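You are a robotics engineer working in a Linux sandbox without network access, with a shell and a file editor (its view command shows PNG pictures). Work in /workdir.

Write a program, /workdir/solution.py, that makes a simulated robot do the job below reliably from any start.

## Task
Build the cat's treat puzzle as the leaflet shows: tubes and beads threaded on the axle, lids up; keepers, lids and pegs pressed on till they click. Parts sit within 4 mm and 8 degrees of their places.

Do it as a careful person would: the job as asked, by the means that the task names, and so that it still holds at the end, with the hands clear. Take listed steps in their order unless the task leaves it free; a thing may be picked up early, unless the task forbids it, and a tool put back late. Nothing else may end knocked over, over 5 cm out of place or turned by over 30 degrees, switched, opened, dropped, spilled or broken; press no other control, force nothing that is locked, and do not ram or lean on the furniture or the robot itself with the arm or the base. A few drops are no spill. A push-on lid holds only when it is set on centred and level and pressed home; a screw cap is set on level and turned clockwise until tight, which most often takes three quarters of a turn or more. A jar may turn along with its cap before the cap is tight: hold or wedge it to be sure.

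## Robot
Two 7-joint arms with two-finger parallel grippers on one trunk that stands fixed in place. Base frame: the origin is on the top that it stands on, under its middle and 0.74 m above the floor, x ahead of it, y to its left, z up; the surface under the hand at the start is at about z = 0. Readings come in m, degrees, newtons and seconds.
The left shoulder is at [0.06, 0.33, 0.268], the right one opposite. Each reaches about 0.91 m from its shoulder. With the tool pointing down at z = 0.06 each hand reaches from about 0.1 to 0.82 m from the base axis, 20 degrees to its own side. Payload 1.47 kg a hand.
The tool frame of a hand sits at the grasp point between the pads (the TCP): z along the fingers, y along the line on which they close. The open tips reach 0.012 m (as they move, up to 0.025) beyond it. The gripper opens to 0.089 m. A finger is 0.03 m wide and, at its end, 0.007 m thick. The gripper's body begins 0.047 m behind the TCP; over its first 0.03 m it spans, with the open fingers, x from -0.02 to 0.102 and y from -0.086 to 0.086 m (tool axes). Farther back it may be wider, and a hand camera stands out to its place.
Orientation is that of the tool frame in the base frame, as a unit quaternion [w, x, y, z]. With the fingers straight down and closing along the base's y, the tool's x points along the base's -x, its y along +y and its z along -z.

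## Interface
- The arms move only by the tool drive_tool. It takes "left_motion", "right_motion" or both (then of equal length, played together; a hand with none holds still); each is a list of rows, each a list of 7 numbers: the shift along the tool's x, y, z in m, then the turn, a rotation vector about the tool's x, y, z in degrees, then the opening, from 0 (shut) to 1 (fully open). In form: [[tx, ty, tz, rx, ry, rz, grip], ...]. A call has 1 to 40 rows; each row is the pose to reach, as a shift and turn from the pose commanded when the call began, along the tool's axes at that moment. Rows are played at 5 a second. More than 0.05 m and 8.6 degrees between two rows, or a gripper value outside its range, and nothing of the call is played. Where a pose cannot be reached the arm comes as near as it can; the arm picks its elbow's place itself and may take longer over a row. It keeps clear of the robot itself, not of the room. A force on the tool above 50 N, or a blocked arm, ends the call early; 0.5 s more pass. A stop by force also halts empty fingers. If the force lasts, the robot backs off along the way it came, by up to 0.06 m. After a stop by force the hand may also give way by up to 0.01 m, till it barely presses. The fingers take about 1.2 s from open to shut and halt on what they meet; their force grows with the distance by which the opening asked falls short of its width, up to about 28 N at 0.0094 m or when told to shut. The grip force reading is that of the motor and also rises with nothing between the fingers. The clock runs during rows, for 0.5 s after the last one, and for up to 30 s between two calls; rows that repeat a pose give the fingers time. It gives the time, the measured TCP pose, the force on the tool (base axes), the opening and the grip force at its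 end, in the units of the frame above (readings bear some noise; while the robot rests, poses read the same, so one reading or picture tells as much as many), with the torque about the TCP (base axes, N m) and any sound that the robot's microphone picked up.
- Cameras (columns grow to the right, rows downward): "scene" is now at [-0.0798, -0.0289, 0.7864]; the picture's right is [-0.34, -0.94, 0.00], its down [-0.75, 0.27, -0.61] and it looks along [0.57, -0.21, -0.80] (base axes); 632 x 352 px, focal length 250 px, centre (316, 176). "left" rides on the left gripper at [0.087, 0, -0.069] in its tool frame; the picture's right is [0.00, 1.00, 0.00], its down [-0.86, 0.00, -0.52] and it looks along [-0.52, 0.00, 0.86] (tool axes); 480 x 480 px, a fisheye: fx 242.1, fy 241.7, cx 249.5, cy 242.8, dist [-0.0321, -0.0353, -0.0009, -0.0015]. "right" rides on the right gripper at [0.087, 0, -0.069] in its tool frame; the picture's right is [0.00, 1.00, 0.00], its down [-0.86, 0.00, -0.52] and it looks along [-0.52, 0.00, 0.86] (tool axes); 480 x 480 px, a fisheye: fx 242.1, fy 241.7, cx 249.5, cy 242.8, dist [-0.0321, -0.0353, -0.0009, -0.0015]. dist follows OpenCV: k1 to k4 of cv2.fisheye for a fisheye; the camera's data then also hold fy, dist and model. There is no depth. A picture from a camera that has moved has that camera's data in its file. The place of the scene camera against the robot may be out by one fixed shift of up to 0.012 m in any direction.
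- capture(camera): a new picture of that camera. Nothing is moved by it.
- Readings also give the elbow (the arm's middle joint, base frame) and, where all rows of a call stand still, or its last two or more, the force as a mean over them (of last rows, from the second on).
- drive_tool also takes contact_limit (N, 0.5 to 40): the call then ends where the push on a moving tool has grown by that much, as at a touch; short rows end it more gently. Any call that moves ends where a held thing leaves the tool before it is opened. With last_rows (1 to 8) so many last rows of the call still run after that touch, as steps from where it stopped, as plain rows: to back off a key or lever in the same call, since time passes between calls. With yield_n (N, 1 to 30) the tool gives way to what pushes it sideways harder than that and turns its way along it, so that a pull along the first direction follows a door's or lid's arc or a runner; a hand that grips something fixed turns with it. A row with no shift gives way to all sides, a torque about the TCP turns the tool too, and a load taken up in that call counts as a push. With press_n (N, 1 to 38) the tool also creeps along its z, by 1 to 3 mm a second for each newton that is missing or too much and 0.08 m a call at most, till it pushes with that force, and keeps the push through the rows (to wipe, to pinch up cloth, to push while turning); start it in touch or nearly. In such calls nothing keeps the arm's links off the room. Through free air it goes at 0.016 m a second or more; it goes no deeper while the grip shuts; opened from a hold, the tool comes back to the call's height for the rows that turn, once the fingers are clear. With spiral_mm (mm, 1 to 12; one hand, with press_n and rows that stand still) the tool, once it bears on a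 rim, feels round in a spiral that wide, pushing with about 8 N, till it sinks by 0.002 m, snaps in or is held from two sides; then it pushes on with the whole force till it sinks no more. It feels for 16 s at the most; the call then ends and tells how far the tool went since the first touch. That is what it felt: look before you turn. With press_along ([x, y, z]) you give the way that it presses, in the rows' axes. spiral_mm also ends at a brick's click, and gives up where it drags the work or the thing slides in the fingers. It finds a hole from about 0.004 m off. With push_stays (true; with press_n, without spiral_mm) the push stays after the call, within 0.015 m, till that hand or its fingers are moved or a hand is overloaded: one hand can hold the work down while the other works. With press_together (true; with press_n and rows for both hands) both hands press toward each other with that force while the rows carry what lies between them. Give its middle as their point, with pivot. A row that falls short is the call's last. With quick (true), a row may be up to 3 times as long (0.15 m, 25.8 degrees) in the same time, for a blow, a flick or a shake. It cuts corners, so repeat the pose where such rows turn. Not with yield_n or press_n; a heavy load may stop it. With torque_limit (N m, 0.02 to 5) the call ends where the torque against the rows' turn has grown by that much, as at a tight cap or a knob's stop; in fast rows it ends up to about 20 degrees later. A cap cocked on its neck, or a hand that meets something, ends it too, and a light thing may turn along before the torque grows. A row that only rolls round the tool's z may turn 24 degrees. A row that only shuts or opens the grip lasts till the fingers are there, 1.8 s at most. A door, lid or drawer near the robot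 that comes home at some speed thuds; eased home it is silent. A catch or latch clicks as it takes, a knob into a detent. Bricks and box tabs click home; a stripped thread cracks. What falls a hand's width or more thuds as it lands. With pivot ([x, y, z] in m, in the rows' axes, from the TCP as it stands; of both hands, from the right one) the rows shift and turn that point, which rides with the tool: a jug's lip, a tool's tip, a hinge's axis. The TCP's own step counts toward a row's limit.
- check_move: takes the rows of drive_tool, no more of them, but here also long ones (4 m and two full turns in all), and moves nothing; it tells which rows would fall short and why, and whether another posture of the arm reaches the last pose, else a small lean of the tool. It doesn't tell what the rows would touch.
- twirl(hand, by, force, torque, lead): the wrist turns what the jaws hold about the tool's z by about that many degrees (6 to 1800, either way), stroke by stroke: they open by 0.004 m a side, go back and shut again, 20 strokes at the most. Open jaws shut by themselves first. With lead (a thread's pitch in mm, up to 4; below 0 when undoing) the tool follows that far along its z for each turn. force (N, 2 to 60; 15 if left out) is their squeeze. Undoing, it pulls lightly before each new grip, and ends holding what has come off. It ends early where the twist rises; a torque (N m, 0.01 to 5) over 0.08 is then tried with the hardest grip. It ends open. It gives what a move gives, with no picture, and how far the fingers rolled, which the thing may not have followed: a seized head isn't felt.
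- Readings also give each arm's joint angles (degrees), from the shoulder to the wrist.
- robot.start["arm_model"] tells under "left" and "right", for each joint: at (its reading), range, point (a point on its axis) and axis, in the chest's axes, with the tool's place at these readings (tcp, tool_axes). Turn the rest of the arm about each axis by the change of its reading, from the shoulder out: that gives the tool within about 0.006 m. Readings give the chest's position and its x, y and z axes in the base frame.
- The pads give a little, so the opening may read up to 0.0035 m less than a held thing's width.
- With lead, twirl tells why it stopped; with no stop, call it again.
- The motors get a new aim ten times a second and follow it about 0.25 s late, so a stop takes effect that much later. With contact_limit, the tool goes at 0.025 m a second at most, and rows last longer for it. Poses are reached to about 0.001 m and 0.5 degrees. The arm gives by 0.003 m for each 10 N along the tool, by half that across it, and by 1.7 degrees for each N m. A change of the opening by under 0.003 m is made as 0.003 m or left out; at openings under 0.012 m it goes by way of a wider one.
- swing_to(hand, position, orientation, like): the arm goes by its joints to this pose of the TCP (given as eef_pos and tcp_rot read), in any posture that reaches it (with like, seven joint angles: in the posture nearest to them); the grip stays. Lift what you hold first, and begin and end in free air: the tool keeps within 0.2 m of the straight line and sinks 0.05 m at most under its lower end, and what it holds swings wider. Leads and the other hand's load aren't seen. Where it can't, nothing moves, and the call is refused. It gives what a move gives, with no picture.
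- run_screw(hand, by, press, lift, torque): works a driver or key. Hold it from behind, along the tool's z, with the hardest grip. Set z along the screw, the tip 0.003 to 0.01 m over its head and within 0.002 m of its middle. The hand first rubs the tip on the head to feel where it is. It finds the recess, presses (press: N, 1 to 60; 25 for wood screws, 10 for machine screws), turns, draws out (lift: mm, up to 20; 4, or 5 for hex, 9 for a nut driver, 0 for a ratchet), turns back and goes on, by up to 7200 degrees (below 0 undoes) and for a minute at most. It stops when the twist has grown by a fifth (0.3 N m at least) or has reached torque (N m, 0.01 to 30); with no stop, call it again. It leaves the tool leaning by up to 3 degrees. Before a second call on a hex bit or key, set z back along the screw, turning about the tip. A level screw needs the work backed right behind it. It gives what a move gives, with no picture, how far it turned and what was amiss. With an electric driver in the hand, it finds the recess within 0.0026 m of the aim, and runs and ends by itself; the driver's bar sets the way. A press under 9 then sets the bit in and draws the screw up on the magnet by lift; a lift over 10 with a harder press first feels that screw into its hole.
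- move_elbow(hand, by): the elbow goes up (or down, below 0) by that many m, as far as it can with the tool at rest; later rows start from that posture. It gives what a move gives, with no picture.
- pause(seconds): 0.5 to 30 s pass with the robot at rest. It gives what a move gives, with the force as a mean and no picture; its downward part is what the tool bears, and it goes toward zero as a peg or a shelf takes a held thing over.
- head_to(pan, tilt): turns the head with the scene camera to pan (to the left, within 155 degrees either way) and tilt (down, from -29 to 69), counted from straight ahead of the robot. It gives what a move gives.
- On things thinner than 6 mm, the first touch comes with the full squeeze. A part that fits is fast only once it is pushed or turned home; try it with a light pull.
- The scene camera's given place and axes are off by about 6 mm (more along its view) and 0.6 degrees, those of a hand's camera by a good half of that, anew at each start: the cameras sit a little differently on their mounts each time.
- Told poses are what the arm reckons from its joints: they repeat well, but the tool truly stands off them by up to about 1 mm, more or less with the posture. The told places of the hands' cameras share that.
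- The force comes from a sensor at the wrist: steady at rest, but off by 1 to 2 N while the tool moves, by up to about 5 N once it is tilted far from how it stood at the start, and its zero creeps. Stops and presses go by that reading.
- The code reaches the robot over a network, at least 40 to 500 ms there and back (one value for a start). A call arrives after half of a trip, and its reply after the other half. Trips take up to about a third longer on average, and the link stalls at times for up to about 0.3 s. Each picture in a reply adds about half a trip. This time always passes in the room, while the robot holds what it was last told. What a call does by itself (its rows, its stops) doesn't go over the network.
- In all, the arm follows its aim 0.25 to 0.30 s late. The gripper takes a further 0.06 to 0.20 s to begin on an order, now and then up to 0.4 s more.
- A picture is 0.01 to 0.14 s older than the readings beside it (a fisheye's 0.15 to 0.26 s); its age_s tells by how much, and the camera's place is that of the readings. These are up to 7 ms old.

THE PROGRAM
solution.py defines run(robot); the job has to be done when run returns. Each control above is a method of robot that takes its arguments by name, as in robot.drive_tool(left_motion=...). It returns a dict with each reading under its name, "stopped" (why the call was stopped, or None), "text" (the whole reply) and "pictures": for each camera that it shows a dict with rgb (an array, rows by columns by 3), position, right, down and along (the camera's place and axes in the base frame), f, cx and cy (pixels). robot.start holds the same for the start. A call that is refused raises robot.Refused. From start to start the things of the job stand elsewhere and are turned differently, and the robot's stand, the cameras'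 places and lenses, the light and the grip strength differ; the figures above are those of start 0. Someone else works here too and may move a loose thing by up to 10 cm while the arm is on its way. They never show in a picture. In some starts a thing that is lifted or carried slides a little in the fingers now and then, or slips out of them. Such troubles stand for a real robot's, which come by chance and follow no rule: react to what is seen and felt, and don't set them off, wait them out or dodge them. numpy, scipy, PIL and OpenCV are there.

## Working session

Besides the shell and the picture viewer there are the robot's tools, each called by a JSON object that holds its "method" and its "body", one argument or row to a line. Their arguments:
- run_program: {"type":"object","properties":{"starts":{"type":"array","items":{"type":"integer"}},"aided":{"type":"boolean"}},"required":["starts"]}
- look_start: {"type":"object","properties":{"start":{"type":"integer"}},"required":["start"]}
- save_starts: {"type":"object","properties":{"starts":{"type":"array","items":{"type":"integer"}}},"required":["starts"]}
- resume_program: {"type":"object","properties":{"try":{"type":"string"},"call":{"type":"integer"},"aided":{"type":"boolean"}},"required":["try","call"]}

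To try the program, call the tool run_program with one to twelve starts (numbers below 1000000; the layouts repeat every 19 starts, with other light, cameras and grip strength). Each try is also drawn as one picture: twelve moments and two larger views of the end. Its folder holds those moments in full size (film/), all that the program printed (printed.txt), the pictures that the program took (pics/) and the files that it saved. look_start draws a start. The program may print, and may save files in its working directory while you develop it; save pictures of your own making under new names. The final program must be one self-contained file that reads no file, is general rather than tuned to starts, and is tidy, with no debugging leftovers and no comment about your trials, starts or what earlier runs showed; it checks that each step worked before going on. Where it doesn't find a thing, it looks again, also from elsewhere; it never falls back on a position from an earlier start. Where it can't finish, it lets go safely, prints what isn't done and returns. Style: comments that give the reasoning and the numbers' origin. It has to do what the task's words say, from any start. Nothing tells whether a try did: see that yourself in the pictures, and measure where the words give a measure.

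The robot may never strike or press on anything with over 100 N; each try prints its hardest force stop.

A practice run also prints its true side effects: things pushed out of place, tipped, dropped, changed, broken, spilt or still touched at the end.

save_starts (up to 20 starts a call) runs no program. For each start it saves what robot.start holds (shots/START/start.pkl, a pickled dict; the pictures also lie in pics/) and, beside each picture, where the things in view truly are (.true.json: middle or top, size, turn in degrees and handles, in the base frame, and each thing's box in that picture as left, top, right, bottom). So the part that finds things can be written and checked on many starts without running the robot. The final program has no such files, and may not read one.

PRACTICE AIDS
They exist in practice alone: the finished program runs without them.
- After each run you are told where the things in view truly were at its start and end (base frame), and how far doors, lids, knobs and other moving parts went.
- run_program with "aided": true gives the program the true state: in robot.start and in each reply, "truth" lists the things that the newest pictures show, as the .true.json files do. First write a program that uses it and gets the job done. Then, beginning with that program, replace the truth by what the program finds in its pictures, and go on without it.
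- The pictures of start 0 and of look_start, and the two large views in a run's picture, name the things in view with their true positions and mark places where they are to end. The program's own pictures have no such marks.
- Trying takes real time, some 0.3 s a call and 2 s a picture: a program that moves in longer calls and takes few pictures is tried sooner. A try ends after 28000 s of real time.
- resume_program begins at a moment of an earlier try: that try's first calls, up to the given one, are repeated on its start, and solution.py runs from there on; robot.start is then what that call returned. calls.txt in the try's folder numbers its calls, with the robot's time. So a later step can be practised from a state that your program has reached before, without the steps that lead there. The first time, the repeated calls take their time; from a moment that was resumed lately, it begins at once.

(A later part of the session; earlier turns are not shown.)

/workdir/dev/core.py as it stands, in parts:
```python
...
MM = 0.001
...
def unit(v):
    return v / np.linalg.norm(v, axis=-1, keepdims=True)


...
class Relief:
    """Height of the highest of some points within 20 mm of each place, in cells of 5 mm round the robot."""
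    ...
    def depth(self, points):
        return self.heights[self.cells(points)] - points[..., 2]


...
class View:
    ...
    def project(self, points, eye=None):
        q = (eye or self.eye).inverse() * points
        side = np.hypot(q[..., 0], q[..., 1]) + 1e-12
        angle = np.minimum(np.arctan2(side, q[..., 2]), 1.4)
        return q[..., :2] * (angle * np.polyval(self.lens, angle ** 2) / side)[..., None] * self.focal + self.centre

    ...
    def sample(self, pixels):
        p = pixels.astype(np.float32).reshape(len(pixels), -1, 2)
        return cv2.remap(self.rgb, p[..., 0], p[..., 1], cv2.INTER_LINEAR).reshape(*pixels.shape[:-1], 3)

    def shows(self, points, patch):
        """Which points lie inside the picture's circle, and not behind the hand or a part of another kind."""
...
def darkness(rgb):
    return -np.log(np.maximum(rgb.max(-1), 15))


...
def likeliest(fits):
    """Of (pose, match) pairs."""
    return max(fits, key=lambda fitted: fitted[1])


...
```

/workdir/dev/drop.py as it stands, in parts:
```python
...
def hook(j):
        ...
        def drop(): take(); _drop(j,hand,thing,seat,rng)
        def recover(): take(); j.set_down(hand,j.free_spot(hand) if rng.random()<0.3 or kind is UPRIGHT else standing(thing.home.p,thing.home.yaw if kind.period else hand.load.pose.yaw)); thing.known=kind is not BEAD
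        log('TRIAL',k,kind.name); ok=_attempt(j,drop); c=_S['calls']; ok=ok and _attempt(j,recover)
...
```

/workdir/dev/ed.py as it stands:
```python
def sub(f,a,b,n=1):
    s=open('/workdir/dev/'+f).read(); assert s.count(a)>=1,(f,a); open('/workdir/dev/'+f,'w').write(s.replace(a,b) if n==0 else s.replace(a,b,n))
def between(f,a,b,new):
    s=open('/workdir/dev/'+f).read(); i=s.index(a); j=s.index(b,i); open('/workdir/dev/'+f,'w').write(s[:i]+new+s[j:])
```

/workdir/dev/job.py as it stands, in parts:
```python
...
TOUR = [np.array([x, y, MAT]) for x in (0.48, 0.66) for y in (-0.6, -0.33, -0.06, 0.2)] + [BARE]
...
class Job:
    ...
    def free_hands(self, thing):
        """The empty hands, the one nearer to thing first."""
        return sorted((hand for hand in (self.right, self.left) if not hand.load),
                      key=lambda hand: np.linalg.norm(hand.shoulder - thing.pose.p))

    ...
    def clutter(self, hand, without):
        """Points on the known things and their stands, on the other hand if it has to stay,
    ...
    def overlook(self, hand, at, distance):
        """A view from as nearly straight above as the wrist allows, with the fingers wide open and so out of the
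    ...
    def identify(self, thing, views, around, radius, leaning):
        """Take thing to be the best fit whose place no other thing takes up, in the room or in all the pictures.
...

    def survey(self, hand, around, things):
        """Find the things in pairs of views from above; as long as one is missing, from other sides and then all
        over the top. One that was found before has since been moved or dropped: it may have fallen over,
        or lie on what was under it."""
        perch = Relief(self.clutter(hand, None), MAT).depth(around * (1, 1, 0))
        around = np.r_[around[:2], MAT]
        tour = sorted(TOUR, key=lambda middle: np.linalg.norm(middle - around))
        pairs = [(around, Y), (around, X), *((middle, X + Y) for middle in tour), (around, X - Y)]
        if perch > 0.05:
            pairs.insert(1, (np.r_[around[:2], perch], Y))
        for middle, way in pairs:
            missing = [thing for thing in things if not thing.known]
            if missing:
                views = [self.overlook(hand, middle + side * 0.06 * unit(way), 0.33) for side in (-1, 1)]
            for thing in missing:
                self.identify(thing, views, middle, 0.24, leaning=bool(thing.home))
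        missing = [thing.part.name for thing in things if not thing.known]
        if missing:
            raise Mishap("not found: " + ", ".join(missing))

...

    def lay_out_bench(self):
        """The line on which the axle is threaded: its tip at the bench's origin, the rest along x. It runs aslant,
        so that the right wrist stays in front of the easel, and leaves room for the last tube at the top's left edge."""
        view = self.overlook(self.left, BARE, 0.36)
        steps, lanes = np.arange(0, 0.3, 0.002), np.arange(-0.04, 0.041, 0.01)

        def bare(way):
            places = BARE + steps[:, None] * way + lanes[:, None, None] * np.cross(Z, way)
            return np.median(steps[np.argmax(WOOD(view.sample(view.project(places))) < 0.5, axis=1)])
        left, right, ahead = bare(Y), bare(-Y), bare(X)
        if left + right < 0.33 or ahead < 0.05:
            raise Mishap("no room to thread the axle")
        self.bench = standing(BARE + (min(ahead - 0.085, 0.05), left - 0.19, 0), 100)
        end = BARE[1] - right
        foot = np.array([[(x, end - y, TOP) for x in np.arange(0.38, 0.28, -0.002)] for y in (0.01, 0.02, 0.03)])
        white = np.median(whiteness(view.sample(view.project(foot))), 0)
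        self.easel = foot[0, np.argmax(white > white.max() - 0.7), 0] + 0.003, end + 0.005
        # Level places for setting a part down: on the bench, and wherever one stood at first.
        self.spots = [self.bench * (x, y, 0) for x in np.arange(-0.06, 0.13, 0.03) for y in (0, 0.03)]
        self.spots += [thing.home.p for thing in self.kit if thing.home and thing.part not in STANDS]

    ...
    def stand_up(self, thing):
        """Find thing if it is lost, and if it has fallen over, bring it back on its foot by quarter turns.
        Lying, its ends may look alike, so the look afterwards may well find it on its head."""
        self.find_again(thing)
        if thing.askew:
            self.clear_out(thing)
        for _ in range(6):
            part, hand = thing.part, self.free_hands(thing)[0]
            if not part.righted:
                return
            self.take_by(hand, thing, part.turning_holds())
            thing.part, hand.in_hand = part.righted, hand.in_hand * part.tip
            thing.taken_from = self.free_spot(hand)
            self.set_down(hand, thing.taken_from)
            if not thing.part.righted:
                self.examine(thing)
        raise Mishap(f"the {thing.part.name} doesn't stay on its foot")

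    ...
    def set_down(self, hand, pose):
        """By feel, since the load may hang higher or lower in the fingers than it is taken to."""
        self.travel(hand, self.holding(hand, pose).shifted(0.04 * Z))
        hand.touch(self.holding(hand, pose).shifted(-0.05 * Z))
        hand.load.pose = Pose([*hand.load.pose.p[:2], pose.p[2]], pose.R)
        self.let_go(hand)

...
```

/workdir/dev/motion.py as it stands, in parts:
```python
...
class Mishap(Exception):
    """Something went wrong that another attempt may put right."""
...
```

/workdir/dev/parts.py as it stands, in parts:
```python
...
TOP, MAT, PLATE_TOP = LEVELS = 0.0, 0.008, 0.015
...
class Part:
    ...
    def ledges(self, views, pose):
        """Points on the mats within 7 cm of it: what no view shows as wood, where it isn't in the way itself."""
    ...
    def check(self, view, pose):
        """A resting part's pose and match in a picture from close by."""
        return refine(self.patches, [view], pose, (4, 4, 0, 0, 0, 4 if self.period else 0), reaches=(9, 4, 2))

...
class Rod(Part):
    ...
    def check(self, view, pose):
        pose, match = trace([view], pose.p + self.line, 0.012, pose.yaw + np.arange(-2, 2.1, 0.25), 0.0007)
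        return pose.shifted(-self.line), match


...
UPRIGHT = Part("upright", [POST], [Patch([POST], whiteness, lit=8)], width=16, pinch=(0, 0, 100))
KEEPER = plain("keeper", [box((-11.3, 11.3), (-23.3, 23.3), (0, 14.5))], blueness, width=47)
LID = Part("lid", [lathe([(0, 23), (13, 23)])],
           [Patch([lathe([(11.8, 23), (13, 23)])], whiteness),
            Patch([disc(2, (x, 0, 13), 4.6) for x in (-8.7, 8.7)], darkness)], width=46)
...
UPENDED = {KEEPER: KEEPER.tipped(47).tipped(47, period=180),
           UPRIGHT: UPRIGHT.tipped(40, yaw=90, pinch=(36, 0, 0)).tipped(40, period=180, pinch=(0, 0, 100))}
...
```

```bash
cd /workdir/dev; sed -n 460,913p job.py
```

```text
    def take(self, hand, thing, towards, pitches=None):
        self.stand_up(thing)
        self.take_by(hand, thing, thing.holds(towards, pitches))

    def check_load(self, hand, view):
        """A load may slide down in the fingers; believe it where that fits the picture clearly better.
        A tall one that fits nowhere hangs askew, perhaps as low as can be, and has to be stood on level ground."""
        load, overlap = hand.load, hand.overlap()
        frame = standing(hand.pose.p, heading(hand.pose))
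        fits = [refine(load.part.patches, [view], load.pose.shifted(-drop * Z), (0.3, 0.3, 0.5, 0, 0.5, 0), frame, (3, 2))
                for drop in np.arange(0, max(overlap, 0.001), 0.002)]
        pose, match = likeliest(fits)
        if match < max(0.3, 0.1 + 1.1 * fits[0][1]):
            pose, match = load.pose, fits[0][1]
        askew = match < 0.3 and overlap > 0.035
        load.pose = load.pose.shifted((0.008 - overlap) * Z) if askew else pose
        hand.in_hand = hand.pose.inverse() * load.pose
        if askew:
            load.taken_from = self.free_spot(hand)
            raise Mishap(f"the {load.part.name} hangs askew in the fingers")

    def holding(self, hand, pose):
        """The hand's pose that puts its load at pose."""
        return pose * hand.in_hand.inverse()

    def let_go(self, hand, spare=0.018):
        width, rise, hand.load = hand.load.part.width, hand.overlap() + 0.03, None
        hand.grip(width + spare)
        hand.move(hand.pose.shifted(rise * Z), step=0.02)

    def set_down(self, hand, pose):
        """By feel, since the load may hang higher or lower in the fingers than it is taken to."""
        self.travel(hand, self.holding(hand, pose).shifted(0.04 * Z))
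        hand.touch(self.holding(hand, pose).shifted(-0.05 * Z))
        hand.load.pose = Pose([*hand.load.pose.p[:2], pose.p[2]], pose.R)
        self.let_go(hand)

    def free_spot(self, hand, *takers):
        """The nearest place with 15 mm of room for the load, for the hand that sets it down,
        and for the takers: (hand, hold) pairs that are to pick it up there."""
        thing, users = hand.load, [(hand, hand.in_hand.inverse()), *takers]
        points, width = self.clutter(hand, thing), thing.part.width
        best = -np.inf, thing.taken_from
        for spot in sorted(self.spots, key=lambda spot: np.linalg.norm(spot - thing.pose.p)):
            poses = [standing(spot, yaw) for yaw in range(0, 360, 20)]
            for pose in sorted(poses, key=lambda pose: sum(abs(user.roll(pose * hold)) ** 2 for user, hold in users)):
                room = self.clearance(thing.part.solids, [pose, pose.shifted(0.04 * Z)], points)
                for user, hold in users:
                    if room > best[0]:
                        room = min(room, self.room(user, pose * hold, width + 0.018, width, points))
                if room > 0.015:
                    return pose
                best = max(best, (room, pose), key=lambda option: option[0])
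        return best[1]

    # ------------------------------------------------------------ fitting parts to the base

    def carry_over(self, seat, gap):
        """Bring the right hand's load to gap above its seat, wherever the base is by then."""
        hand = self.right
        for _ in range(4):
            self.travel(hand, self.holding(hand, self.base.pose * seat).shifted((gap + 0.03) * Z))
            view = self.look(hand)
            self.check_load(hand, view)
            if self.check_base(hand, view) < 0.005:
                return
        raise Mishap("the base's place stays in doubt")

    def above(self, seat):
        return self.right.load.pose.p[2] - (self.base.pose * seat).p[2]

    def lower(self, seat, gap, snug):
        """Put the load into its seat, whose rim is gap higher. It is in once it gets within snug,
        which in a deep seat allows for a slide in the fingers that doesn't show."""
        hand = self.right
        self.carry_over(seat, gap)
        for offset in FEEL[:7]:
            aim = self.holding(hand, self.base.pose * seat).shifted(np.r_[offset * 0.0018, 0])
            # The arm overshoots by half a millimetre the way it goes, so the last stages all go straight down.
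            hand.move(aim.shifted((gap + 0.02) * Z), step=0.01)
            hand.touch(aim.shifted(-0.006 * Z), step=0.0025)
            if self.above(seat) > snug:
                self.check_load(hand, self.look(hand))
            if snug < self.above(seat) < gap - 0.004:
                self.press(9, self.above(seat))
            if self.above(seat) < snug:
                return
            hand.move(hand.pose.shifted((gap + 0.004 - self.above(seat)) * Z), step=0.005)
        raise Mishap(f"the {hand.load.part.name} doesn't go in")

    def press(self, force, depth):
        """Push down until a click, at most with this force and this far."""
        hand = self.right
        start, idle = hand.pose, hand.force
        inward = unit((hand.shoulder - start.p) * (1, 1, 0))
        for _ in range(18):
            push, sunk = hand.force - idle, start.p[2] - hand.pose.p[2]
            if hand.clicked or push[2] > force or sunk > depth or hand.reply["stopped"] and push[2] > 15:
                break
            # Under load the arm gives outwards by 0.4 of what it gives upwards; what is left is steered out.
            astray = 0.6 * (start.p - hand.pose.p) + 0.12 * MM * push
            lean = Rotation.from_matrix(start.R @ hand.pose.R.T).as_rotvec(degrees=True)
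            shift = astray * (1, 1, 0) + 0.0022 * (0.35 * inward * (push[2] > 2) - Z)
            hand.steer(Pose(hand.aim.p + shift, turn(lean, 0.6) @ hand.aim.R))
        hand.steer(hand.pose)

    def click_home(self, thing, seat, gap, snug):
        """Set the load on its seat and press it till it clicks: in the grip as far as friction holds, then with
        shut fingers. One that doesn't click sits askew, and is taken off again."""
        hand = self.right
        self.lower(seat, gap, snug)
        self.press(37, self.above(seat) + 0.001)
        self.settle(thing, seat)
        if not hand.clicked:
            hand.grip(0)
            top = tool(thing.pose.p + (thing.part.height + fingertips(0)[0, 2]) * Z, heading(hand.pose))
            hand.move(top.shifted((snug + 0.012) * Z), step=0.01)
            hand.touch(top.shifted(-0.002 * Z), step=0.002)
            self.press(42, snug + 0.003)
            hand.move(top.shifted(0.04 * Z), step=0.02)
        if not hand.clicked:
            try:
                self.pick(hand, thing, thing.holds(heading(hand.pose), (0,)))
            finally:
                thing.seat = None
            raise Mishap(f"the {thing.part.name} didn't click")

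    def settle(self, thing, seat):
        thing.seat, thing.pose = seat, self.base.pose * seat
        self.let_go(self.right, spare=0.014)

    def confirm(self, thing):
        view = self.look(self.right)
        self.check_base(self.right, view)
        pose, match = thing.part.check(view, thing.pose)
        if match < 0.4 or np.linalg.norm(pose.p - thing.pose.p) > 0.004:
            thing.seat, thing.known = None, False
            raise Mishap(f"the {thing.part.name} doesn't sit in its place")

    def pocket_side(self, thing):
        """+1 if the upright's pocket opens towards its y. From above, the pocket is at least
        a third darker than its back wall; where neither side is, the upright stands on its head."""
        pose = self.right.nearest(looking(thing.pose.p + UPRIGHT.height * Z, 0.16, wrap(thing.pose.yaw, 180)))
        view = self.look(self.right, pose)
        pose, match = UPRIGHT.check(view, thing.pose)
        thing.known = match > 0.55
        if not thing.known:
            raise Mishap("the upright is not where it seemed to be")
        thing.pose = pose
        line = np.array([(x, y, 128) for x in range(-3, 4) for y in np.arange(4.5, 8, 0.5)]) * MM
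        shade = [darkness(view.sample(view.project(pose * (line * (1, side, 1))))).mean() for side in (1, -1)]
        if abs(shade[0] - shade[1]) < 0.2:
            thing.part, thing.pose = UPENDED[UPRIGHT], standing(pose.p, pose.yaw + 90)
            raise Mishap("the upright stands on its head")
        return 1 if shade[0] > shade[1] else -1

    def fit_upright(self):
        thing = max(self.loose(UPRIGHT), key=lambda thing: thing.home.p[0])
        self.stand_up(thing)
        thing.pose = standing(thing.pose.p, wrap(thing.pose.yaw, 180))
        # It goes in with its y along the base's x, so one with the pocket towards y belongs at the base's -x end.
        end = -self.pocket_side(thing)
        if any(other.part is UPRIGHT and other.seat and other.seat.p[0] * end > 0 for other in self.kit):
            end, thing.pose = -end, standing(thing.pose.p, thing.pose.yaw + 180)
        self.take_by(self.right, thing, [UPRIGHT.hold(0, pitch) for pitch in UPRIGHT.pitches])
        seat = standing(SOCKET * (end, 1, 1), -90)
        self.lower(seat, 0.026, 0.01)
        self.settle(thing, seat)
        self.confirm(thing)

    def fit_keeper(self, end):
        thing = self.loose(KEEPER)[0]
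        self.take(self.right, thing, 90)
        self.click_home(thing, standing(SOCKET * (end, 1, 0) + 0.1363 * Z), 0.007, 0.004)

    def fit_lid(self, part):
        thing = min(self.loose(LID), key=lambda thing: np.linalg.norm(thing.pose.p - self.right.shoulder))
        self.take(self.right, thing, 90, pitches=(0,))
        self.click_home(thing, self.train.seat.shifted((self.tube_places[part], 0, 0.0814)), 0.007, 0.004)

    def fit_peg(self, stud):
        thing = self.loose(PEG)[0]
        self.take(self.right, thing, 0)
        self.click_home(thing, standing(stud, -90), 0.01, 0.0085)

    def fit_cup(self):
        thing = self.loose(CUP)[0]
        self.take(self.right, thing, 0)
        seat = standing(RING, -90)
        self.lower(seat, 0.007, 0.003)
        self.settle(thing, seat)
        self.confirm(thing)

    # ------------------------------------------------------------ threading

    def axle_tip(self):
        return self.axle.pose * AXLE_TIP

    def sight_axle(self):
        """From either side of the bench's line, measure the last part on the axle, and the axle itself,
        which can only slide and swivel in the left hand's grip."""
        if not self.left.load:
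            raise Mishap("the left hand has lost the axle")
        tip = self.axle_tip()
        views = [self.look(self.right, looking(tip * (-0.04, side, 0), 0.19, self.bench.yaw)) for side in (0.03, -0.07)]
        for thing in self.threaded[-1:]:
            # A bead hangs on the axle and rides along with it, so it is looked for further on as well.
            pose, match = likeliest(refine(thing.part.patches, views, thing.pose.shifted(slid * tip.R[:, 0]),
                                           (4, 4, 0, 0, 0, 6), reaches=(9, 4, 2)) for slid in (0, -0.016, -0.033, 0.016))
            if match < 0.35:
                raise Mishap(f"the {thing.part.name} is not to be seen on the axle")
            thing.pose, thing.known = pose, True
        pose, match = refine(AXLE.patches, views, self.axle.pose, (4, 0.5, 0.3, 0, 0.6, 1),
                             Pose(self.left.pose.p, tip.R), reaches=(12, 6, 3, 2))
        if match < 0.5:
            raise Mishap("the axle's tip is not to be seen")
        self.axle.pose, self.left.in_hand = pose, self.left.pose.inverse() * pose

    def cradle_axle(self):
        """Only from its cradles can the axle be taken by its very end, so one that lies elsewhere is laid back first."""
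        axle = self.axle
        self.survey(self.left, axle.pose.p, [axle])
        ends = axle.home.inverse() * axle.pose * np.array([(-0.07, 0, 0), (0.07, 0, 0)])
        if abs(ends[:, 1]).max() > 0.004 or abs(ends[:, 0].mean()) > 0.03:
            axle.part = STRAY_AXLE
            self.pick(self.left, axle, axle.holds(0))
            self.set_down(self.left, axle.home.shifted(AXLE.line - STRAY_AXLE.line))
        axle.part, axle.pose = AXLE, standing([*axle.pose.p[:2], MAT], axle.pose.yaw)

    def present_axle(self):
        """The left hand holds the axle by its last 24 mm, just above the tubes' bores. Its tip starts 2 mm higher,
        since it droops in the grip until it rests in the first tube."""
        left, line = self.left, self.bench * Pose(HUB + 0.0026 * Z, turn(Y, 0.5)) * AXLE_TIP.inverse()
        if not left.load:
            self.cradle_axle()
            self.pick(left, self.axle, self.axle.holds(0))
            left.move(left.pose.shifted(0.03 * Z), step=0.008)
        self.travel(left, self.holding(left, line))
        self.sight_axle()
        left.move(self.holding(left, line), step=0.003)

    def thread(self, free):
        """Push the right hand's load on until free of the axle shows behind it."""
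        hand, thing, tip = self.right, self.right.load, self.axle_tip()
        bore, length = BORES[thing.part]
        way, rise = tip.R[:, 0], tip.R[2, 0]

        def at(depth, offset=(0, 0)):
            """The hand's pose with the load's front this far on."""
            middle = tip * (depth - length / 2, *offset)
            middle[2] = max(tip.p[2] + offset[1] + rise * max(depth - length / 2, 0), bore.p[2] + 0.0003)
            return self.holding(hand, standing(middle, tip.yaw) * bore.inverse())
        self.travel(hand, at(-0.018))
        self.check_load(hand, self.look(hand))
        hand.move(at(-0.011), step=0.003)
        hand.move(at(-0.004), step=0.003)
        idle = hand.force
        # Pressing and sliding at once would drag the tip along, so each try is a straight peck.
        for offset in FEEL * 0.0018:
            hand.steer(at(-0.003, offset))
            for depth in (0.002, 0.0045, 0.007):
                hand.steer(at(depth, offset))
                blocked = (idle - hand.force) @ way > 3
                if blocked:
                    hand.steer(at(-0.003, offset))
                    break
            if not blocked:
                break
        else:
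            raise Mishap(f"the {thing.part.name} doesn't go on the axle")
        for depth in np.linspace(0.007, length + free, int((length + free) / 0.008) + 1)[1:]:
            push = tip.R.T @ (hand.force - idle)
            if push[0] < -10:
                break
            offset = offset + 0.25 * MM * push[1:]
            hand.steer(at(depth, offset))
        hand.steer(hand.pose)
        self.let_go(hand, spare=0.012)
        self.threaded.append(thing)
        # It has shoved the others along.
        front = -np.inf
        for ahead in self.threaded[::-1]:
            bore, length = BORES[ahead.part]
            back = (tip.inverse() * (ahead.pose * bore.p))[0] - length / 2
            ahead.pose = ahead.pose.shifted(max(0, front - back) * self.bench.R[:, 0])
            front = max(front, back) + length
        if thing.part in TUBES:
            thing.pose = standing([*thing.pose.p[:2], TOP], tip.yaw)

    def thread_tube(self, part, free):
        """The tube is first stood on the bench, in line with the axle and 22 mm short of its tip."""
        thing, ready = self.loose(part)[0], self.bench * Pose((-0.05, 0, 0))
        self.stand_up(thing)
        if np.linalg.norm(thing.pose.p - ready.p) > 0.012 or abs(wrap(thing.pose.yaw - ready.yaw, 180)) > 15:
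            hand = self.right if self.left.load else self.left
            self.take(hand, thing, ready.yaw, (0, -15, -30, -40))
            self.set_down(hand, ready)
        if not self.threaded:
            self.present_axle()
        self.sight_axle()
        self.pick(self.right, thing, thing.holds(ready.yaw, (-20,))[:1])
        self.right.move(self.right.pose.shifted(0.002 * Z))
        self.thread(free)

    def thread_bead(self):
        """Taken with the hand leaning by 45 degrees one way and held leaning the other way, its bore lies level."""
        thing = self.loose(BEAD)[0]
        self.sight_axle()
        self.find_again(thing)
        self.take(self.right, thing, self.bench.yaw - (180 if thing.part is BEAD else 0))
        self.thread(0.026)

    def advance_axle(self):
        """Push the axle 33 mm further through its parts, to make room for the last tube."""
        self.bench = self.bench * Pose((-0.033, 0, 0))
        self.left.move(self.left.pose.shifted(-0.033 * self.bench.R[:, 0]), step=0.003)

    def centre_axle(self):
        """The parts take 206 of the axle's 235 mm. The right hand holds them back while the left one
        shifts its grip and pushes the axle on until 14.5 mm stand out at either end."""
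        left, last, along = self.left, self.threaded[-1], self.bench.R[:, 0]

        def lacking():
            return 0.0145 + 0.028 - (self.axle_tip().inverse() * last.pose.p)[0]
        self.pick(self.right, last, last.holds(self.bench.yaw, (-20,))[:1])
        by, left.load = lacking(), None
        left.grip(0.02)
        left.move(left.pose.shifted(max(by, 0) * along), step=0.004)
        left.grip(0)
        left.load, left.in_hand = self.axle, left.pose.inverse() * self.axle.pose
        left.move(left.pose.shifted(-by * along), step=0.003)
        self.let_go(self.right, spare=0.012)
        self.sight_axle()
        if abs(lacking()) > 0.002:
            raise Mishap("the axle doesn't stand out evenly")

    def free_axle(self):
        """From here on the axle and its parts count as one."""
        left, away = self.left, 0.015 * self.bench.R[:, 0]
        self.train.pose = self.train.home = standing([*self.axle.pose.p[:2], TOP], self.axle_tip().yaw)
        self.train.known = True
        for thing in self.threaded + [self.axle]:
            thing.known = False
        left.load = None
        left.grip(0.03)
        left.move(left.pose.shifted(away), left.pose.shifted(away + 0.1 * Z), step=0.02)

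    def hang_axle(self):
        seat = Pose(SOCKET[1] * Y + (AXLE_HEIGHT - 0.0005) * Z - HUB)
        self.take(self.right, self.train, self.bench.yaw)
        # The tubes hang 64 mm below the axle, so the base is first checked while they are still above the uprights.
        self.carry_over(seat, 0.07)
        self.lower(seat, 0.024, 0.01)
        self.settle(self.train, seat)
        self.confirm(self.train)

    def space_tubes(self):
        """Measure where the tubes hang, and slide the one that is furthest from its place until all are within 2 mm."""
        hand, train = self.right, self.train
        for _ in range(5):
            view = self.look(hand, looking(train.pose * (HUB - 0.03 * Y), 0.2, self.base.pose.yaw - 90))
            self.check_base(hand, view)
            for (part, place), patch in zip(TUBES.items(), TRAIN.patches):
                pose, match = refine([patch], [view], train.pose, (4, 0.5, 0.5, 3, 0, 0), train.pose * Pose(HUB))
                if match < 0.4:
                    raise Mishap(f"the {part.name} is not to be seen on the axle")
                self.tube_places[part] = 0.075 * place + (train.pose.inverse() * (pose * HUB))[0]
            part = max(TUBES, key=lambda part: abs(TUBES[part] * TUBE_PITCH - self.tube_places[part]))
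            by = TUBES[part] * TUBE_PITCH - self.tube_places[part]
            if abs(by) < 0.002:
                return
            thing = Thing(part, train.pose * Pose(self.tube_places[part] * X))
            grasp, hand.opening = tool(thing.pose.p + 0.075 * Z, self.base.pose.yaw), 0.058
            self.travel(hand, grasp.shifted(0.06 * Z))
            self.close_on(hand, thing, grasp)
            hand.steer(hand.aim.shifted(by * self.base.pose.R[:, 0]))
            self.let_go(hand)
        raise Mishap("the tubes don't stay in their places")

    # ------------------------------------------------------------ the leaflet's steps

    def put_back(self, hand):
        """Take the hand clear of what it was doing. What it has to set down for that is looked at afresh."""
        thing = hand.load
        if thing is self.axle and self.threaded:
            # Pushed on until its middle lies between the tubes, it stays balanced on them.
            middle = np.mean([tube.pose.p for tube in self.threaded if tube.part in TUBES], 0)
            hand.move(hand.pose.shifted(self.bench.R[:, 0] * ((middle - thing.pose.p) @ self.bench.R[:, 0])), step=0.004)
            return self.free_axle()
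        if thing in self.threaded:
            return self.let_go(hand, spare=0.012)
        if hand.pose.p[2] < 0.22:
            hand.follow([hand.pose.shifted(0.05 * Z)], step=0.01)
        if thing:
            self.set_down(hand, thing.taken_from)
            thing.known = False

    def retire(self):
        for hand in self.right, self.left:
            self.put_back(hand)
            self.travel(hand, hand.rest)

    def attempt(self, step, *args):
        """Whether the step worked within ten goes. Each starts with empty hands, but for the axle being threaded."""
        for again in range(10):
            try:
                for hand in (self.right, self.left) if again else ():
                    if not (hand.load and hand.load.part is AXLE):
                        self.put_back(hand)
                step(*args)
                return True
            except (Mishap, self.right.robot.Refused) as mishap:
                print(f"{step.__name__}: {mishap}")
        return False

    def set_out(self, hand, around, things):
        if not hand.mount.any():
            self.calibrate(hand)
        self.survey(hand, around, things)

    def steps(self):
        """The work in the leaflet's order. The axle is threaded from the purple end, so that orange ends up at its tip."""
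        return [("finding the parts on the right", self.set_out, self.right, RIGHT_SIDE, self.kit[:len(RIGHT_KIT)]),
                ("finding the parts on the left", self.set_out, self.left, LEFT_SIDE, self.kit[len(RIGHT_KIT):-1]),
                ("finding room to thread", self.lay_out_bench),
                ("first upright", self.fit_upright),
                ("second upright", self.fit_upright),
                ("purple tube", self.thread_tube, PURPLE, 0.045),
                ("first bead", self.thread_bead),
                ("green tube", self.thread_tube, GREEN, 0.045),
                ("second bead", self.thread_bead),
                ("pushing the axle on", self.advance_axle),
                ("orange tube", self.thread_tube, ORANGE, 0.003),
                ("centring the axle", self.centre_axle),
                ("letting go of the axle", self.free_axle),
                ("hanging the axle", self.hang_axle),
                ("spacing the tubes", self.space_tubes),
                ("first keeper", self.fit_keeper, -1),
                ("second keeper", self.fit_keeper, 1),
                *((f"lid on the {part.name}", self.fit_lid, part) for part in (ORANGE, GREEN, PURPLE)),
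                *((f"peg {number}", self.fit_peg, stud) for number, stud in enumerate(STUDS, 1)),
                ("cup", self.fit_cup)]


def run(robot):
    job = Job(robot)
    for hand in job.left, job.right:
        job.attempt(hand.swing, hand.rest)
    steps = job.steps()
    while steps and job.attempt(*steps[0][1:]):
        steps.pop(0)
    if not job.attempt(job.retire):
        print("The hands are not clear.")
    print("Not done: " + ", ".join(step[0] for step in steps) if steps else "The puzzle is built.")
```

```bash
cd /workdir/dev; cat t74.py; cat t70.py; cat mk.sh rs.sh sm.sh lg; ls /workdir/runs | tail -20; grep -n "survey" /workdir/runs/026_start16/log.txt | head -40
```

```text
# false positives: look for a (non-existent) lost thing of each kind in survey pairs
exec(open('vis.py').read()); exec(open('job.py').read())
import sys
src=open('job.py').read()
for a in sys.argv[1:]:
    run,n=a.split(':'); V={v.n:v for v in views(run)}; vs=[V[int(n)],V[int(n)+1]]
    for v in vs: screens(v)
    j=Job.__new__(Job); j.easel=(0.37,0.03); j.kit=[]
    for nm,p,R,k in vs[0].d['things'][1:]:
        if nm in PARTS: t=Thing(PARTS[nm],Pose(p,R)); t.known=k; t.home=t.pose; j.kit.append(t)
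    lost=[t.part.name for t in j.kit if not t.known]
    mid=(vs[0].at_height(vs[0].centre,MAT)+vs[1].at_height(vs[1].centre,MAT))/2; out=[]
    exec(src.replace('match > 0.7 and','match > 0.3 and').replace("        thing.known = bool(fits)","        self.fits=fits; thing.known = bool(fits)").replace('class Job','class Job2').replace('class Thing','class Thing2')); j.__class__=Job2
    for kind in (UPRIGHT,KEEPER,LID,PEG,BEAD,CUP,ORANGE,GREEN,PURPLE):
        t=Thing(kind,Pose(mid)); t.home=t.pose; t0=time.time(); j.identify(t,vs,mid,0.24,True)
        if t.known: m=max(f[0]-0.1*len(f[1].patches) for f in j.fits); out.append(f'{kind.name} {m:.2f} {(t.pose.p*1000).round().astype(int)} t{t.pose.tilt:.0f} {time.time()-t0:.0f}s')
    print(a,vs[0].label[9:16],'unknown:',[n for n in lost if 'tube' not in n and 'axle' not in n],*out,sep=' | ')
exec(open('vis.py').read())
import sys,time
# offline: identify a lost thing in a pair of views.  run:n1:n2:kind:radius
ims=[]
for a in sys.argv[1:]:
    run,n1,n2,name,rad=a.split(':'); V={v.n:v for v in views(run)}; vs=[V[int(n1)],V[int(n2)]]
    kind=[p for k,p in PARTS.items() if k.startswith(name)][0]
    T=[t for t in vs[0].truth if t['name']==KEY[kind.name]]; mid=(vs[0].at_height(vs[0].centre,MAT)+vs[1].at_height(vs[1].centre,MAT))/2
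    t=min(T,key=lambda t:np.linalg.norm(t['centre']-mid)); print(a,vs[0].label,t['centre'],t.get('tilt'),t['foot_top_z'])
    for v in vs:
        screens(v); v.screens=[v.screens[0]]+[s for s in v.screens[1:] if np.linalg.norm(s[1].p-t['centre'])>0.025]
    t0=time.time(); R=[]
    for part in kind.attitudes:
        r=part.find(vs,np.r_[np.array(t['centre'][:2])+0.005,MAT],float(rad),3,True); p,m=likeliest(r); R.append((m+0.1*len(part.patches),part,p))
        print('  ',kind.attitudes.index(part),f'{m:.2f} tilt {p.tilt:.0f} z {p.p[2]*1000:.1f}',(p*(0,0,part.height/2)-t['centre'])*1000)
    print('  time',time.time()-t0); _,part,p=max(R,key=lambda r:r[0])
    L=part.ledges(vs,p)
    for v in vs:
        ims.append(overlay(v,[(q,p) for q in part.patches],size=380,margin=25))
    im=vs[0].rgb.astype(np.uint8)[:,:,::-1].copy()
    for u in vs[0].project(np.array(L).reshape(-1,3)): cv2.circle(im,tuple(u.round().astype(int)),1,(0,0,255),-1)
    ims.append(im[50:430,50:430])
tile(ims,3,'/workdir/v/a.png')
#!/bin/bash
# mk.sh [extra files]: dev build
cd /workdir/dev; cat core.py parts.py motion.py job.py dbg.py "$@" > ../solution.py; python -m py_compile ../solution.py && python -m pyflakes ../solution.py 2>/dev/null | head; wc -l ../solution.py
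#!/bin/bash
# rs.sh RUN STEP [more extra lines]
cd /workdir/dev; f=$(ls ../runs/$1/ck$2_c*.pkl); python - "$f" > extra.py <<'P'
import pickle,sys,json
d=pickle.load(open(sys.argv[1],'rb'))
print('RESUME=',repr(json.loads(json.dumps(d,default=lambda o:o.tolist()))))
P
[ -n "$3" ] && echo "$3" >> extra.py; ./mk.sh extra.py; echo $f
#!/bin/bash
# sm.sh RUN : mishaps per start
for d in ../runs/$1_start*; do echo "== $d"; grep -E '!!|STOP.*(thud|left the|50 N|blocked|carry<)|HEARD.*thud' $d/log.txt | cut -c1-${2:-150}; done
#!/usr/bin/env python3
# lg RUN c1 c2 [regex] [maxlines] [width]
import sys,re
a=sys.argv; run,c1,c2=a[1],int(a[2]),int(a[3]); rx=re.compile(a[4] if len(a)>4 else '.'); mx=int(a[5]) if len(a)>5 else 40; w=int(a[6]) if len(a)>6 else 130
n=0
for l in open(f'/workdir/runs/{run}/log.txt'):
    m=re.match(r'\s*\d+ c(\d+) (.*)',l)
    if m and c1<=int(m[1])<=c2 and rx.search(m[2]):
        n+=1
        if n<=mx: print(('c'+m[1]+' '+re.sub(r'\s+',' ',m[2]).replace('[ ','[').replace('the force on the tool changed by as','touch').replace('stopped in row','row').strip())[:w])
if n>mx: print('...',n-mx,'more')
021_start25
022_start11
022_start19
022_start20
022_start21
022_start22
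022_start25
023_start16
023_start19
023_start22
023_start25
024_start19
024_start22
024_start24
024_start25
025_start16
025_start19
025_start20
025_start26
026_start16
39:   886 c29   pic 303 l overlook<survey<find_again<stand_up<take<take<recover<hook
41:   890 c32   pic 304 l overlook<survey<find_again<stand_up<take<take<recover<hook
71:   978 c65   pic 309 r overlook<survey<find_again<stand_up<take<take<recover<hook
72:   982 c68   pic 310 r overlook<survey<find_again<stand_up<take<take<recover<hook
101:  1056 c99   pic 315 r overlook<survey<find_again<stand_up<take<take<recover<hook
102:  1060 c102   pic 316 r overlook<survey<find_again<stand_up<take<take<recover<hook
116:  1093 c114   pic 319 r overlook<survey<find_again<stand_up<take<take<recover<hook
117:  1096 c117   pic 320 r overlook<survey<find_again<stand_up<take<take<recover<hook
131:  1126 c128   pic 323 r overlook<survey<find_again<stand_up<take<take<recover<hook
132:  1129 c131   pic 324 r overlook<survey<find_again<stand_up<take<take<recover<hook
146:  1165 c143   pic 327 r overlook<survey<find_again<stand_up<take<take<recover<hook
147:  1168 c146   pic 328 r overlook<survey<find_again<stand_up<take<take<recover<hook
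162:  1201 c158   pic 331 r overlook<survey<find_again<stand_up<take<take<recover<hook
163:  1205 c161   pic 332 r overlook<survey<find_again<stand_up<take<take<recover<hook
177:  1238 c173   pic 335 r overlook<survey<find_again<stand_up<take<take<recover<hook
178:  1242 c176   pic 336 r overlook<survey<find_again<stand_up<take<take<recover<hook
192:  1273 c187   pic 339 r overlook<survey<find_again<stand_up<take<take<recover<hook
193:  1276 c190   pic 340 r overlook<survey<find_again<stand_up<take<take<recover<hook
207:  1312 c202   pic 343 r overlook<survey<find_again<stand_up<take<take<recover<hook
208:  1315 c205   pic 344 r overlook<survey<find_again<stand_up<take<take<recover<hook
222:  1345 c216   pic 347 r overlook<survey<find_again<stand_up<take<take<recover<hook
223:  1348 c219   pic 348 r overlook<survey<find_again<stand_up<take<take<recover<hook
237:  1380 c231   pic 351 r overlook<survey<find_again<stand_up<take<take<recover<hook
238:  1383 c234   pic 352 r overlook<survey<find_again<stand_up<take<take<recover<hook
262:  1446 c257   pic 356 l overlook<survey<find_again<stand_up<take<take<recover<hook
263:  1450 c260   pic 357 l overlook<survey<find_again<stand_up<take<take<recover<hook
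310:  1600 c321   pic 368 l overlook<survey<find_again<stand_up<take<take<recover<hook
311:  1603 c324   pic 369 l overlook<survey<find_again<stand_up<take<take<recover<hook
345:  1683 c358   pic 374 r overlook<survey<find_again<stand_up<take<take<recover<hook
346:  1687 c361   pic 375 r overlook<survey<find_again<stand_up<take<take<recover<hook
387:  1791 c413   pic 383 r overlook<survey<find_again<stand_up<take<take<recover<hook
388:  1794 c416   pic 384 r overlook<survey<find_again<stand_up<take<take<recover<hook
425:  1909 c461   pic 390 l overlook<survey<find_again<stand_up<take<take<drop<hook
426:  1913 c464   pic 391 l overlook<survey<find_again<stand_up<take<take<drop<hook
458:  1998 c499   pic 396 r overlook<survey<find_again<stand_up<take<take<recover<hook
459:  2002 c502   pic 397 r overlook<survey<find_again<stand_up<take<take<recover<hook
503:  2164 c562   pic 408 l overlook<survey<find_again<stand_up<take<take<recover<hook
504:  2167 c565   pic 409 l overlook<survey<find_again<stand_up<take<take<recover<hook
537:  2271 c603   pic 417 l overlook<survey<find_again<stand_up<take<take<recover<hook
538:  2274 c606   pic 418 l overlook<survey<find_again<stand_up<take<take<recover<hook
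```

```bash
cd /workdir/dev; cat vis.py; cat t51.py; nproc; free -g | head -2
```

```text
import pickle,time,glob,json
exec(open('/workdir/dev/core.py').read()); exec(open('/workdir/dev/parts.py').read()); exec(open('/workdir/dev/motion.py').read())
np.set_printoptions(precision=4,suppress=True,linewidth=170)
def load(p,cal=None):
    d=pickle.load(open(p,'rb')); v=View(d['pic'],Pose(d['state']['p'],d['state']['R']),np.zeros(6) if cal is None else cal); v.state=d.get('state'); v.truth=d.get('truth'); v.d=d
    if v.state: v.hand=Pose(v.state['p'],v.state['R']); v.screens=[(hand_shape(v.state["w"]),v.hand,[OPEN_FINGERS])]
    return v
def plane(s,o,ex,ey,w,h,res):
    a,b=np.meshgrid(np.arange(-w/2,w/2,res),np.arange(-h/2,h/2,res))
    uv=s.project(np.array(o)+a[...,None]*np.array(ex)+b[...,None]*np.array(ey)).astype(np.float32)
    return cv2.remap(s.rgb,uv[...,0],uv[...,1],cv2.INTER_CUBIC).clip(0,255).astype(np.uint8)
def grid(im,w,h,res,step=0.005):
    im=im[:,:,::-1].copy(); o=im.copy()
    for k in range(-int(w/2/step),int(w/2/step)+1):
        x=int(round((k*step+w/2)/res)); cv2.line(o,(x,0),(x,im.shape[0]),(255,255,0) if k else (0,0,255),1)
        if k%2==0:
            for q in(im,o): cv2.putText(q,str(int(round(k*step*1000))),(x+2,12),0,0.4,(0,0,255),1)
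    for k in range(-int(h/2/step),int(h/2/step)+1):
        y=int(round((k*step+h/2)/res)); cv2.line(o,(0,y),(im.shape[1],y),(255,255,0) if k else (0,0,255),1)
        if k%2==0:
            for q in(im,o): cv2.putText(q,str(int(round(k*step*1000))),(2,y-2),0,0.4,(0,0,255),1)
    return cv2.addWeighted(im,0.7,o,0.3,0)
def tile(ims,cols,out=None):
    H=max(i.shape[0] for i in ims); W=max(i.shape[1] for i in ims)
    ims=[cv2.copyMakeBorder(i,0,H-i.shape[0],0,W-i.shape[1],0) for i in ims]
    while len(ims)%cols: ims.append(ims[0]*0)
    im=np.vstack([np.hstack(ims[i:i+cols]) for i in range(0,len(ims),cols)])
    if out: cv2.imwrite(out,im)
    return im
def overlay(v,items,size=600,edges=3,margin=12,label='',full=False):
    px=np.vstack([p.outline(v,q)[1] for p,q in items]+[np.zeros((0,2))])
    if len(px)==0 or full: px=np.array([[0,0],[479,479]]); margin=0
    lo,hi=px.min(0)-margin,px.max(0)+margin; c=(lo+hi)/2; s=size/max(hi-lo)
    M=np.array([[s,0,size/2-s*c[0]],[0,s,size/2-s*c[1]]])
    im=cv2.warpAffine(v.rgb,M,(size,size),flags=cv2.INTER_CUBIC).clip(0,255).astype(np.uint8)[:,:,::-1].copy()
    T=lambda u:tuple(np.round((u*s+M[:,2])*8).astype(int))
    for p,q in items:
        for u in p.outline(v,q)[1]: cv2.circle(im,T(u),10,(255,0,255),-1,cv2.LINE_AA,3)
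        if edges:
            for u in p.edges(v,q,edges)[1]: cv2.circle(im,T(u),8,(0,255,0),-1,cv2.LINE_AA,3)
    cv2.putText(im,label,(5,18),0,0.5,(0,255,255),2)
    return im
def views(run,label=None,side=None):
    out=[]
    for p in sorted(glob.glob(f'/workdir/runs/{run}/v*.pkl')):
        d=pickle.load(open(p,'rb'))
        if (label is None or d['label'].startswith(label)) and side in (None,d['side']):
            v=load(p,d['mount'].copy()); v.n=int(p[-7:-4]); v.label=d['label']; out.append(v)
    return out
def true(v,name): return [standing([*t['centre'][:2],t['foot_top_z'][0]],t['yaw']) for t in v.truth if name in t['name']]

def tp(t):
    n=t['name']
    if n=='axle': return standing(t['centre']-AXLE.line,wrap(t['yaw'],180))
    return standing([*t['centre'][:2],t['foot_top_z'][0]],t['yaw']-(90 if n=='upright' else 0))
KEY={'upright':'upright','keeper':'axle keeper','lid':'tube lid','peg':'maze peg','bead':'spacer bead','cup':'paw cup','axle':'axle','base':'cat puzzle base','green tube':'green treat tube','orange tube':'orange treat tube','purple tube':'purple treat tube'}
def err(truth,part,pose):
    T=[tp(t) for t in truth if t['name']==KEY[part.name]]
    if not T: return None
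    t=min(T,key=lambda t:np.linalg.norm(t.p-pose.p))
    return np.r_[(pose.p-t.p)*1000,wrap(pose.yaw-t.yaw,180) if part.period else 0].round(1)
def recal(run,side='right'):
    V=views(run,None,side); C=[v for v in V if v.label=='calibrate'][-5:]
    base=Pose(*C[-1].d['things'][0][1:3]); mount=np.zeros(6)
    for v in V: v.mount=mount
    def arrange(u):
        mount[:]=u[:6]*np.repeat([0.004,0.007],3)
        pose=base.nudged(np.r_[u[6:9]*(0.01,0.01,0.001),0,0,u[9]*0.05])
        return [(BASE.patches[0],v,pose) for v in C]+[(OPEN_FINGERS,v,v.hand) for v in C]
    arrange(fit(arrange,10,(14,8,4,2))[0]); return V
PARTS={p.name+('#%d'%i if i else ''):p for k in [BASE,UPRIGHT,KEEPER,LID,PEG,BEAD,CUP,ORANGE,GREEN,PURPLE,AXLE,TRAIN] for i,p in enumerate(k.attitudes)}; PARTS['upright#9']=UPENDED[UPRIGHT]; PARTS['keeper#9']=PARTS['keeper#3']=UPENDED[KEEPER]
def things(v,name): return [Pose(p,R) for n,p,R,k in v.d['things'] if n==name]
def screens(v):
    v.screens=v.screens[:1]+[(PARTS[n].solids,Pose(p,R),PARTS[n].patches) for n,p,R,k in v.d['things'][1:] if k and n in PARTS and np.linalg.norm((p-v.eye.p)[:2])<0.25]
exec(open('vis.py').read())
import sys
run=sys.argv[1]; ns=[int(a) for a in sys.argv[2:]]
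V={v.n:v for v in views(run)}
ims=[]
for n in ns:
    im=V[n].rgb.astype(np.uint8)[:,:,::-1].copy(); cv2.putText(im,f'{n} {V[n].label[:30]}',(5,18),0,0.5,(0,255,255),2); ims.append(im)
tile(ims,min(len(ims),3 if len(ims) in(5,6) else 4),'/workdir/v/a.png')
2
               total        used        free      shared  buff/cache   available
Mem:               3           0           3           0           0           3
```

```bash
cd /workdir/dev; grep -n "overlook<survey" /workdir/runs/026_start16/log.txt | awk '{print $4}' | tr '\n' ' '; echo; time python t74.py 026_start16:315 026_start16:319 026_start16:335 026_start16:343 026_start16:351 026_start16:374
```

```text
pic pic pic pic pic pic pic pic pic pic pic pic pic pic pic pic pic pic pic pic pic pic pic pic pic pic pic pic pic pic pic pic pic pic pic pic pic pic pic pic pic pic pic pic pic pic pic pic pic pic pic pic pic pic pic pic pic pic pic pic pic pic pic pic pic pic pic pic pic pic pic pic pic pic pic pic pic pic pic pic pic pic pic pic 
026_start16:315 | survey< | unknown: | ['keeper', 'bead', 'bead'] | upright 0.56 [ 422 -460   19] t14 10s | keeper 0.95 [ 435 -389    0] t0 10s | lid 0.44 [ 431 -462    4] t32 12s | cup 0.30 [ 419 -406    5] t32 6s | orange tube 0.44 [ 401 -576   21] t53 6s | purple tube 0.46 [ 641 -496   30] t45 6s
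026_start16:319 | survey< | unknown: | ['keeper', 'bead', 'bead'] | upright 0.56 [ 488 -477   12] t9 9s | keeper 0.85 [ 435 -388    0] t0 10s | lid 0.42 [ 423 -461    8] t0 12s | cup 0.45 [ 448 -391    8] t0 7s | orange tube 0.56 [ 410 -542   38] t37 7s
026_start16:335 | survey< | unknown: | ['keeper', 'bead', 'bead'] | upright 0.45 [ 589 -444    6] t32 11s | keeper 0.84 [ 435 -389    0] t0 11s | lid 0.46 [ 403 -660    6] t43 15s | cup 0.43 [ 447 -392    8] t0 7s | orange tube 0.52 [ 411 -537   39] t43 6s | purple tube 0.39 [ 664 -501    7] t21 5s
026_start16:343 | survey< | unknown: | ['keeper', 'bead', 'bead'] | upright 0.53 [ 489 -478   22] t9 9s | keeper 0.81 [ 435 -389    0] t0 10s | lid 0.43 [ 418 -456   14] t37 14s | cup 0.41 [ 448 -392    8] t0 7s | orange tube 0.49 [ 412 -542   41] t42 6s | purple tube 0.42 [ 641 -505   24] t20 7s
026_start16:351 | survey< | unknown: | ['keeper', 'bead', 'bead'] | upright 0.51 [ 409 -572    9] t23 9s | keeper 0.83 [ 438 -392    8] t0 11s | lid 0.44 [ 406 -640    3] t24 14s | cup 0.43 [ 446 -390    0] t0 7s | orange tube 0.51 [ 424 -538   73] t41 6s
026_start16:374 | survey< | unknown: | ['keeper', 'peg', 'bead', 'bead'] | upright 0.61 [ 611 -239   33] t31 12s | keeper 0.82 [ 433 -391    5] t12 11s | lid 0.75 [ 609 -212    0] t7 15s | peg 0.90 [ 587 -344   22] t11 6s | cup 0.43 [ 441 -371    6] t24 7s | orange tube 0.84 [ 412 -257   33] t33 7s | purple tube 0.55 [ 644 -521    4] t14 7s
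real	6m37.458s
user	6m26.003s
sys	0m2.473s
```

```bash
cd /workdir/dev; cat ed.py; cat > e7.py <<'E'
from ed import *
between('job.py','    def survey(self, hand, around, things):','    def lay_out_bench(self):','''    def sweep(self, hand, around):
        """Pairs of views from above, each with its middle: of around from several sides, then all over the top.
        Where something tall stands at around, what was dropped may lie on that."""
        perch = Relief(self.clutter(hand, None), MAT).depth(around * (1, 1, 0))
        around = np.r_[around[:2], MAT]
        tour = sorted(TOUR, key=lambda middle: np.linalg.norm(middle - around))
        pairs = [(around, Y), (around, X), *((middle, X + Y) for middle in tour), (around, X - Y)]
        if perch > 0.05:
            pairs.insert(1, (np.r_[around[:2], perch], Y))
        for middle, way in pairs:
            yield middle, [self.overlook(hand, middle + side * 0.06 * unit(way), 0.33) for side in (-1, 1)]

    def survey(self, hand, around, things):
        for middle, views in self.sweep(hand, around):
            for thing in things:
                if not thing.known:
                    self.identify(thing, views, middle, 0.24, leaning=False)
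            if all(thing.known for thing in things):
                return
        raise Mishap("not found: " + ", ".join(thing.part.name for thing in things if not thing.known))

    def examine(self, thing, leaning=False):
        """Whether it is really there, and which way up, shows only from close by."""
        at, thing.known = thing.spot, True
        views = [self.overlook(self.free_hands(thing)[0], at + side * 0.05 * Y, 0.21) for side in (-1, 1)]
        for view in views:
            view.screens = [screen for screen in view.screens if screen[1] is not thing.pose]
        self.identify(thing, views, at, 0.03, leaning)
        if thing.known and thing.part is KEEPER:
            # The brightness of its top varies by 8 % at most, that of its hollow by 13 % at least.
            top = thing.pose * (np.array(list(product(range(-8, 9, 2), range(-20, 21, 2), [14.5]))) * MM)
            shades = [darkness(view.sample(view.project(top)))[view.shows(top, None)] for view in views]
            if any(len(shade) > 100 and shade.std() > 0.11 for shade in shades):
                thing.part = UPENDED[KEEPER]
        if thing.known:
            thing.snags += thing.part.ledges(views, thing.pose)
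        return views

    def track_down(self, thing):
        """Find a thing that was moved or dropped, however it lies. Returns close views of it."""
        last = thing.part, thing.pose
        for middle, views in self.sweep(self.free_hands(thing)[0], thing.spot):
            self.identify(thing, views, middle, 0.24, leaning=True)
            if thing.known:
                views = self.examine(thing, leaning=True)
            if thing.known:
                return views
        thing.part, thing.pose = last
        raise Mishap(f"not found: {thing.part.name}")

    def find_again(self, first):
        """What moved it may have moved the loose things around it as well, and those would be in the fingers' way."""
        lost = [] if first.known else [first]
        for thing in lost:
            views = self.track_down(thing)
            for other in self.kit:
                near = other.known and other.pose.p[2] < 0.02 and np.linalg.norm(other.pose.p - thing.pose.p) < 0.15
                if near and other not in lost + self.threaded + [self.axle] and not other.seat:
                    pose, match = likeliest(other.part.check(view, other.pose) for view in views)
                    if match < 0.5 or np.linalg.norm(pose.p - other.pose.p) > 0.004:
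                        other.known = False
                        lost.append(other)

''')
sub('job.py','''        self.set_down(hand, thing.taken_from)
        self.examine(thing)

''','''        self.set_down(hand, thing.taken_from)
        self.make_sure(thing)

    def make_sure(self, thing):
        self.examine(thing)
        if not thing.known:
            raise Mishap(f"the {thing.part.name} didn't stay as it was set down")

''',1)
sub('job.py','''            if not thing.part.righted:
                self.examine(thing)''','''            if not thing.part.righted:
                self.make_sure(thing)''',1)
sub('job.py','''        self.survey(self.left, axle.pose.p, [axle])
''','''        if not axle.known:
            self.survey(self.left, axle.pose.p, [axle])
''',1)
sub('drop.py',"if rng.random()<0.3 or kind is UPRIGHT else","if rng.random()<0.3 or kind in(UPRIGHT,LID) else",1)
E
python e7.py; ./mk.sh; grep -n "_wrap(Job" dbg.py | cut -c1-60
```

```text
def sub(f,a,b,n=1):
    s=open('/workdir/dev/'+f).read(); assert s.count(a)>=1,(f,a); open('/workdir/dev/'+f,'w').write(s.replace(a,b) if n==0 else s.replace(a,b,n))
def between(f,a,b,new):
    s=open('/workdir/dev/'+f).read(); i=s.index(a); j=s.index(b,i); open('/workdir/dev/'+f,'w').write(s[:i]+new+s[j:])
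1953 ../solution.py
57:_wrap(Job,'calibrate',lambda s,r,h:log(' CAL',h.side,h.mo
58:_wrap(Job,'lay_out_bench',lambda s,r:log(' BENCH',s.bench
59:_wrap(Job,'pocket_side',lambda s,r,t:log(' pocket',r,t.po
104:_wrap(Job,'identify',lambda s,r,t,*a:_S['att']>4 and log
105:_wrap(Job,'free_spot',lambda s,r,h,*a:log('   spot',h.si
```

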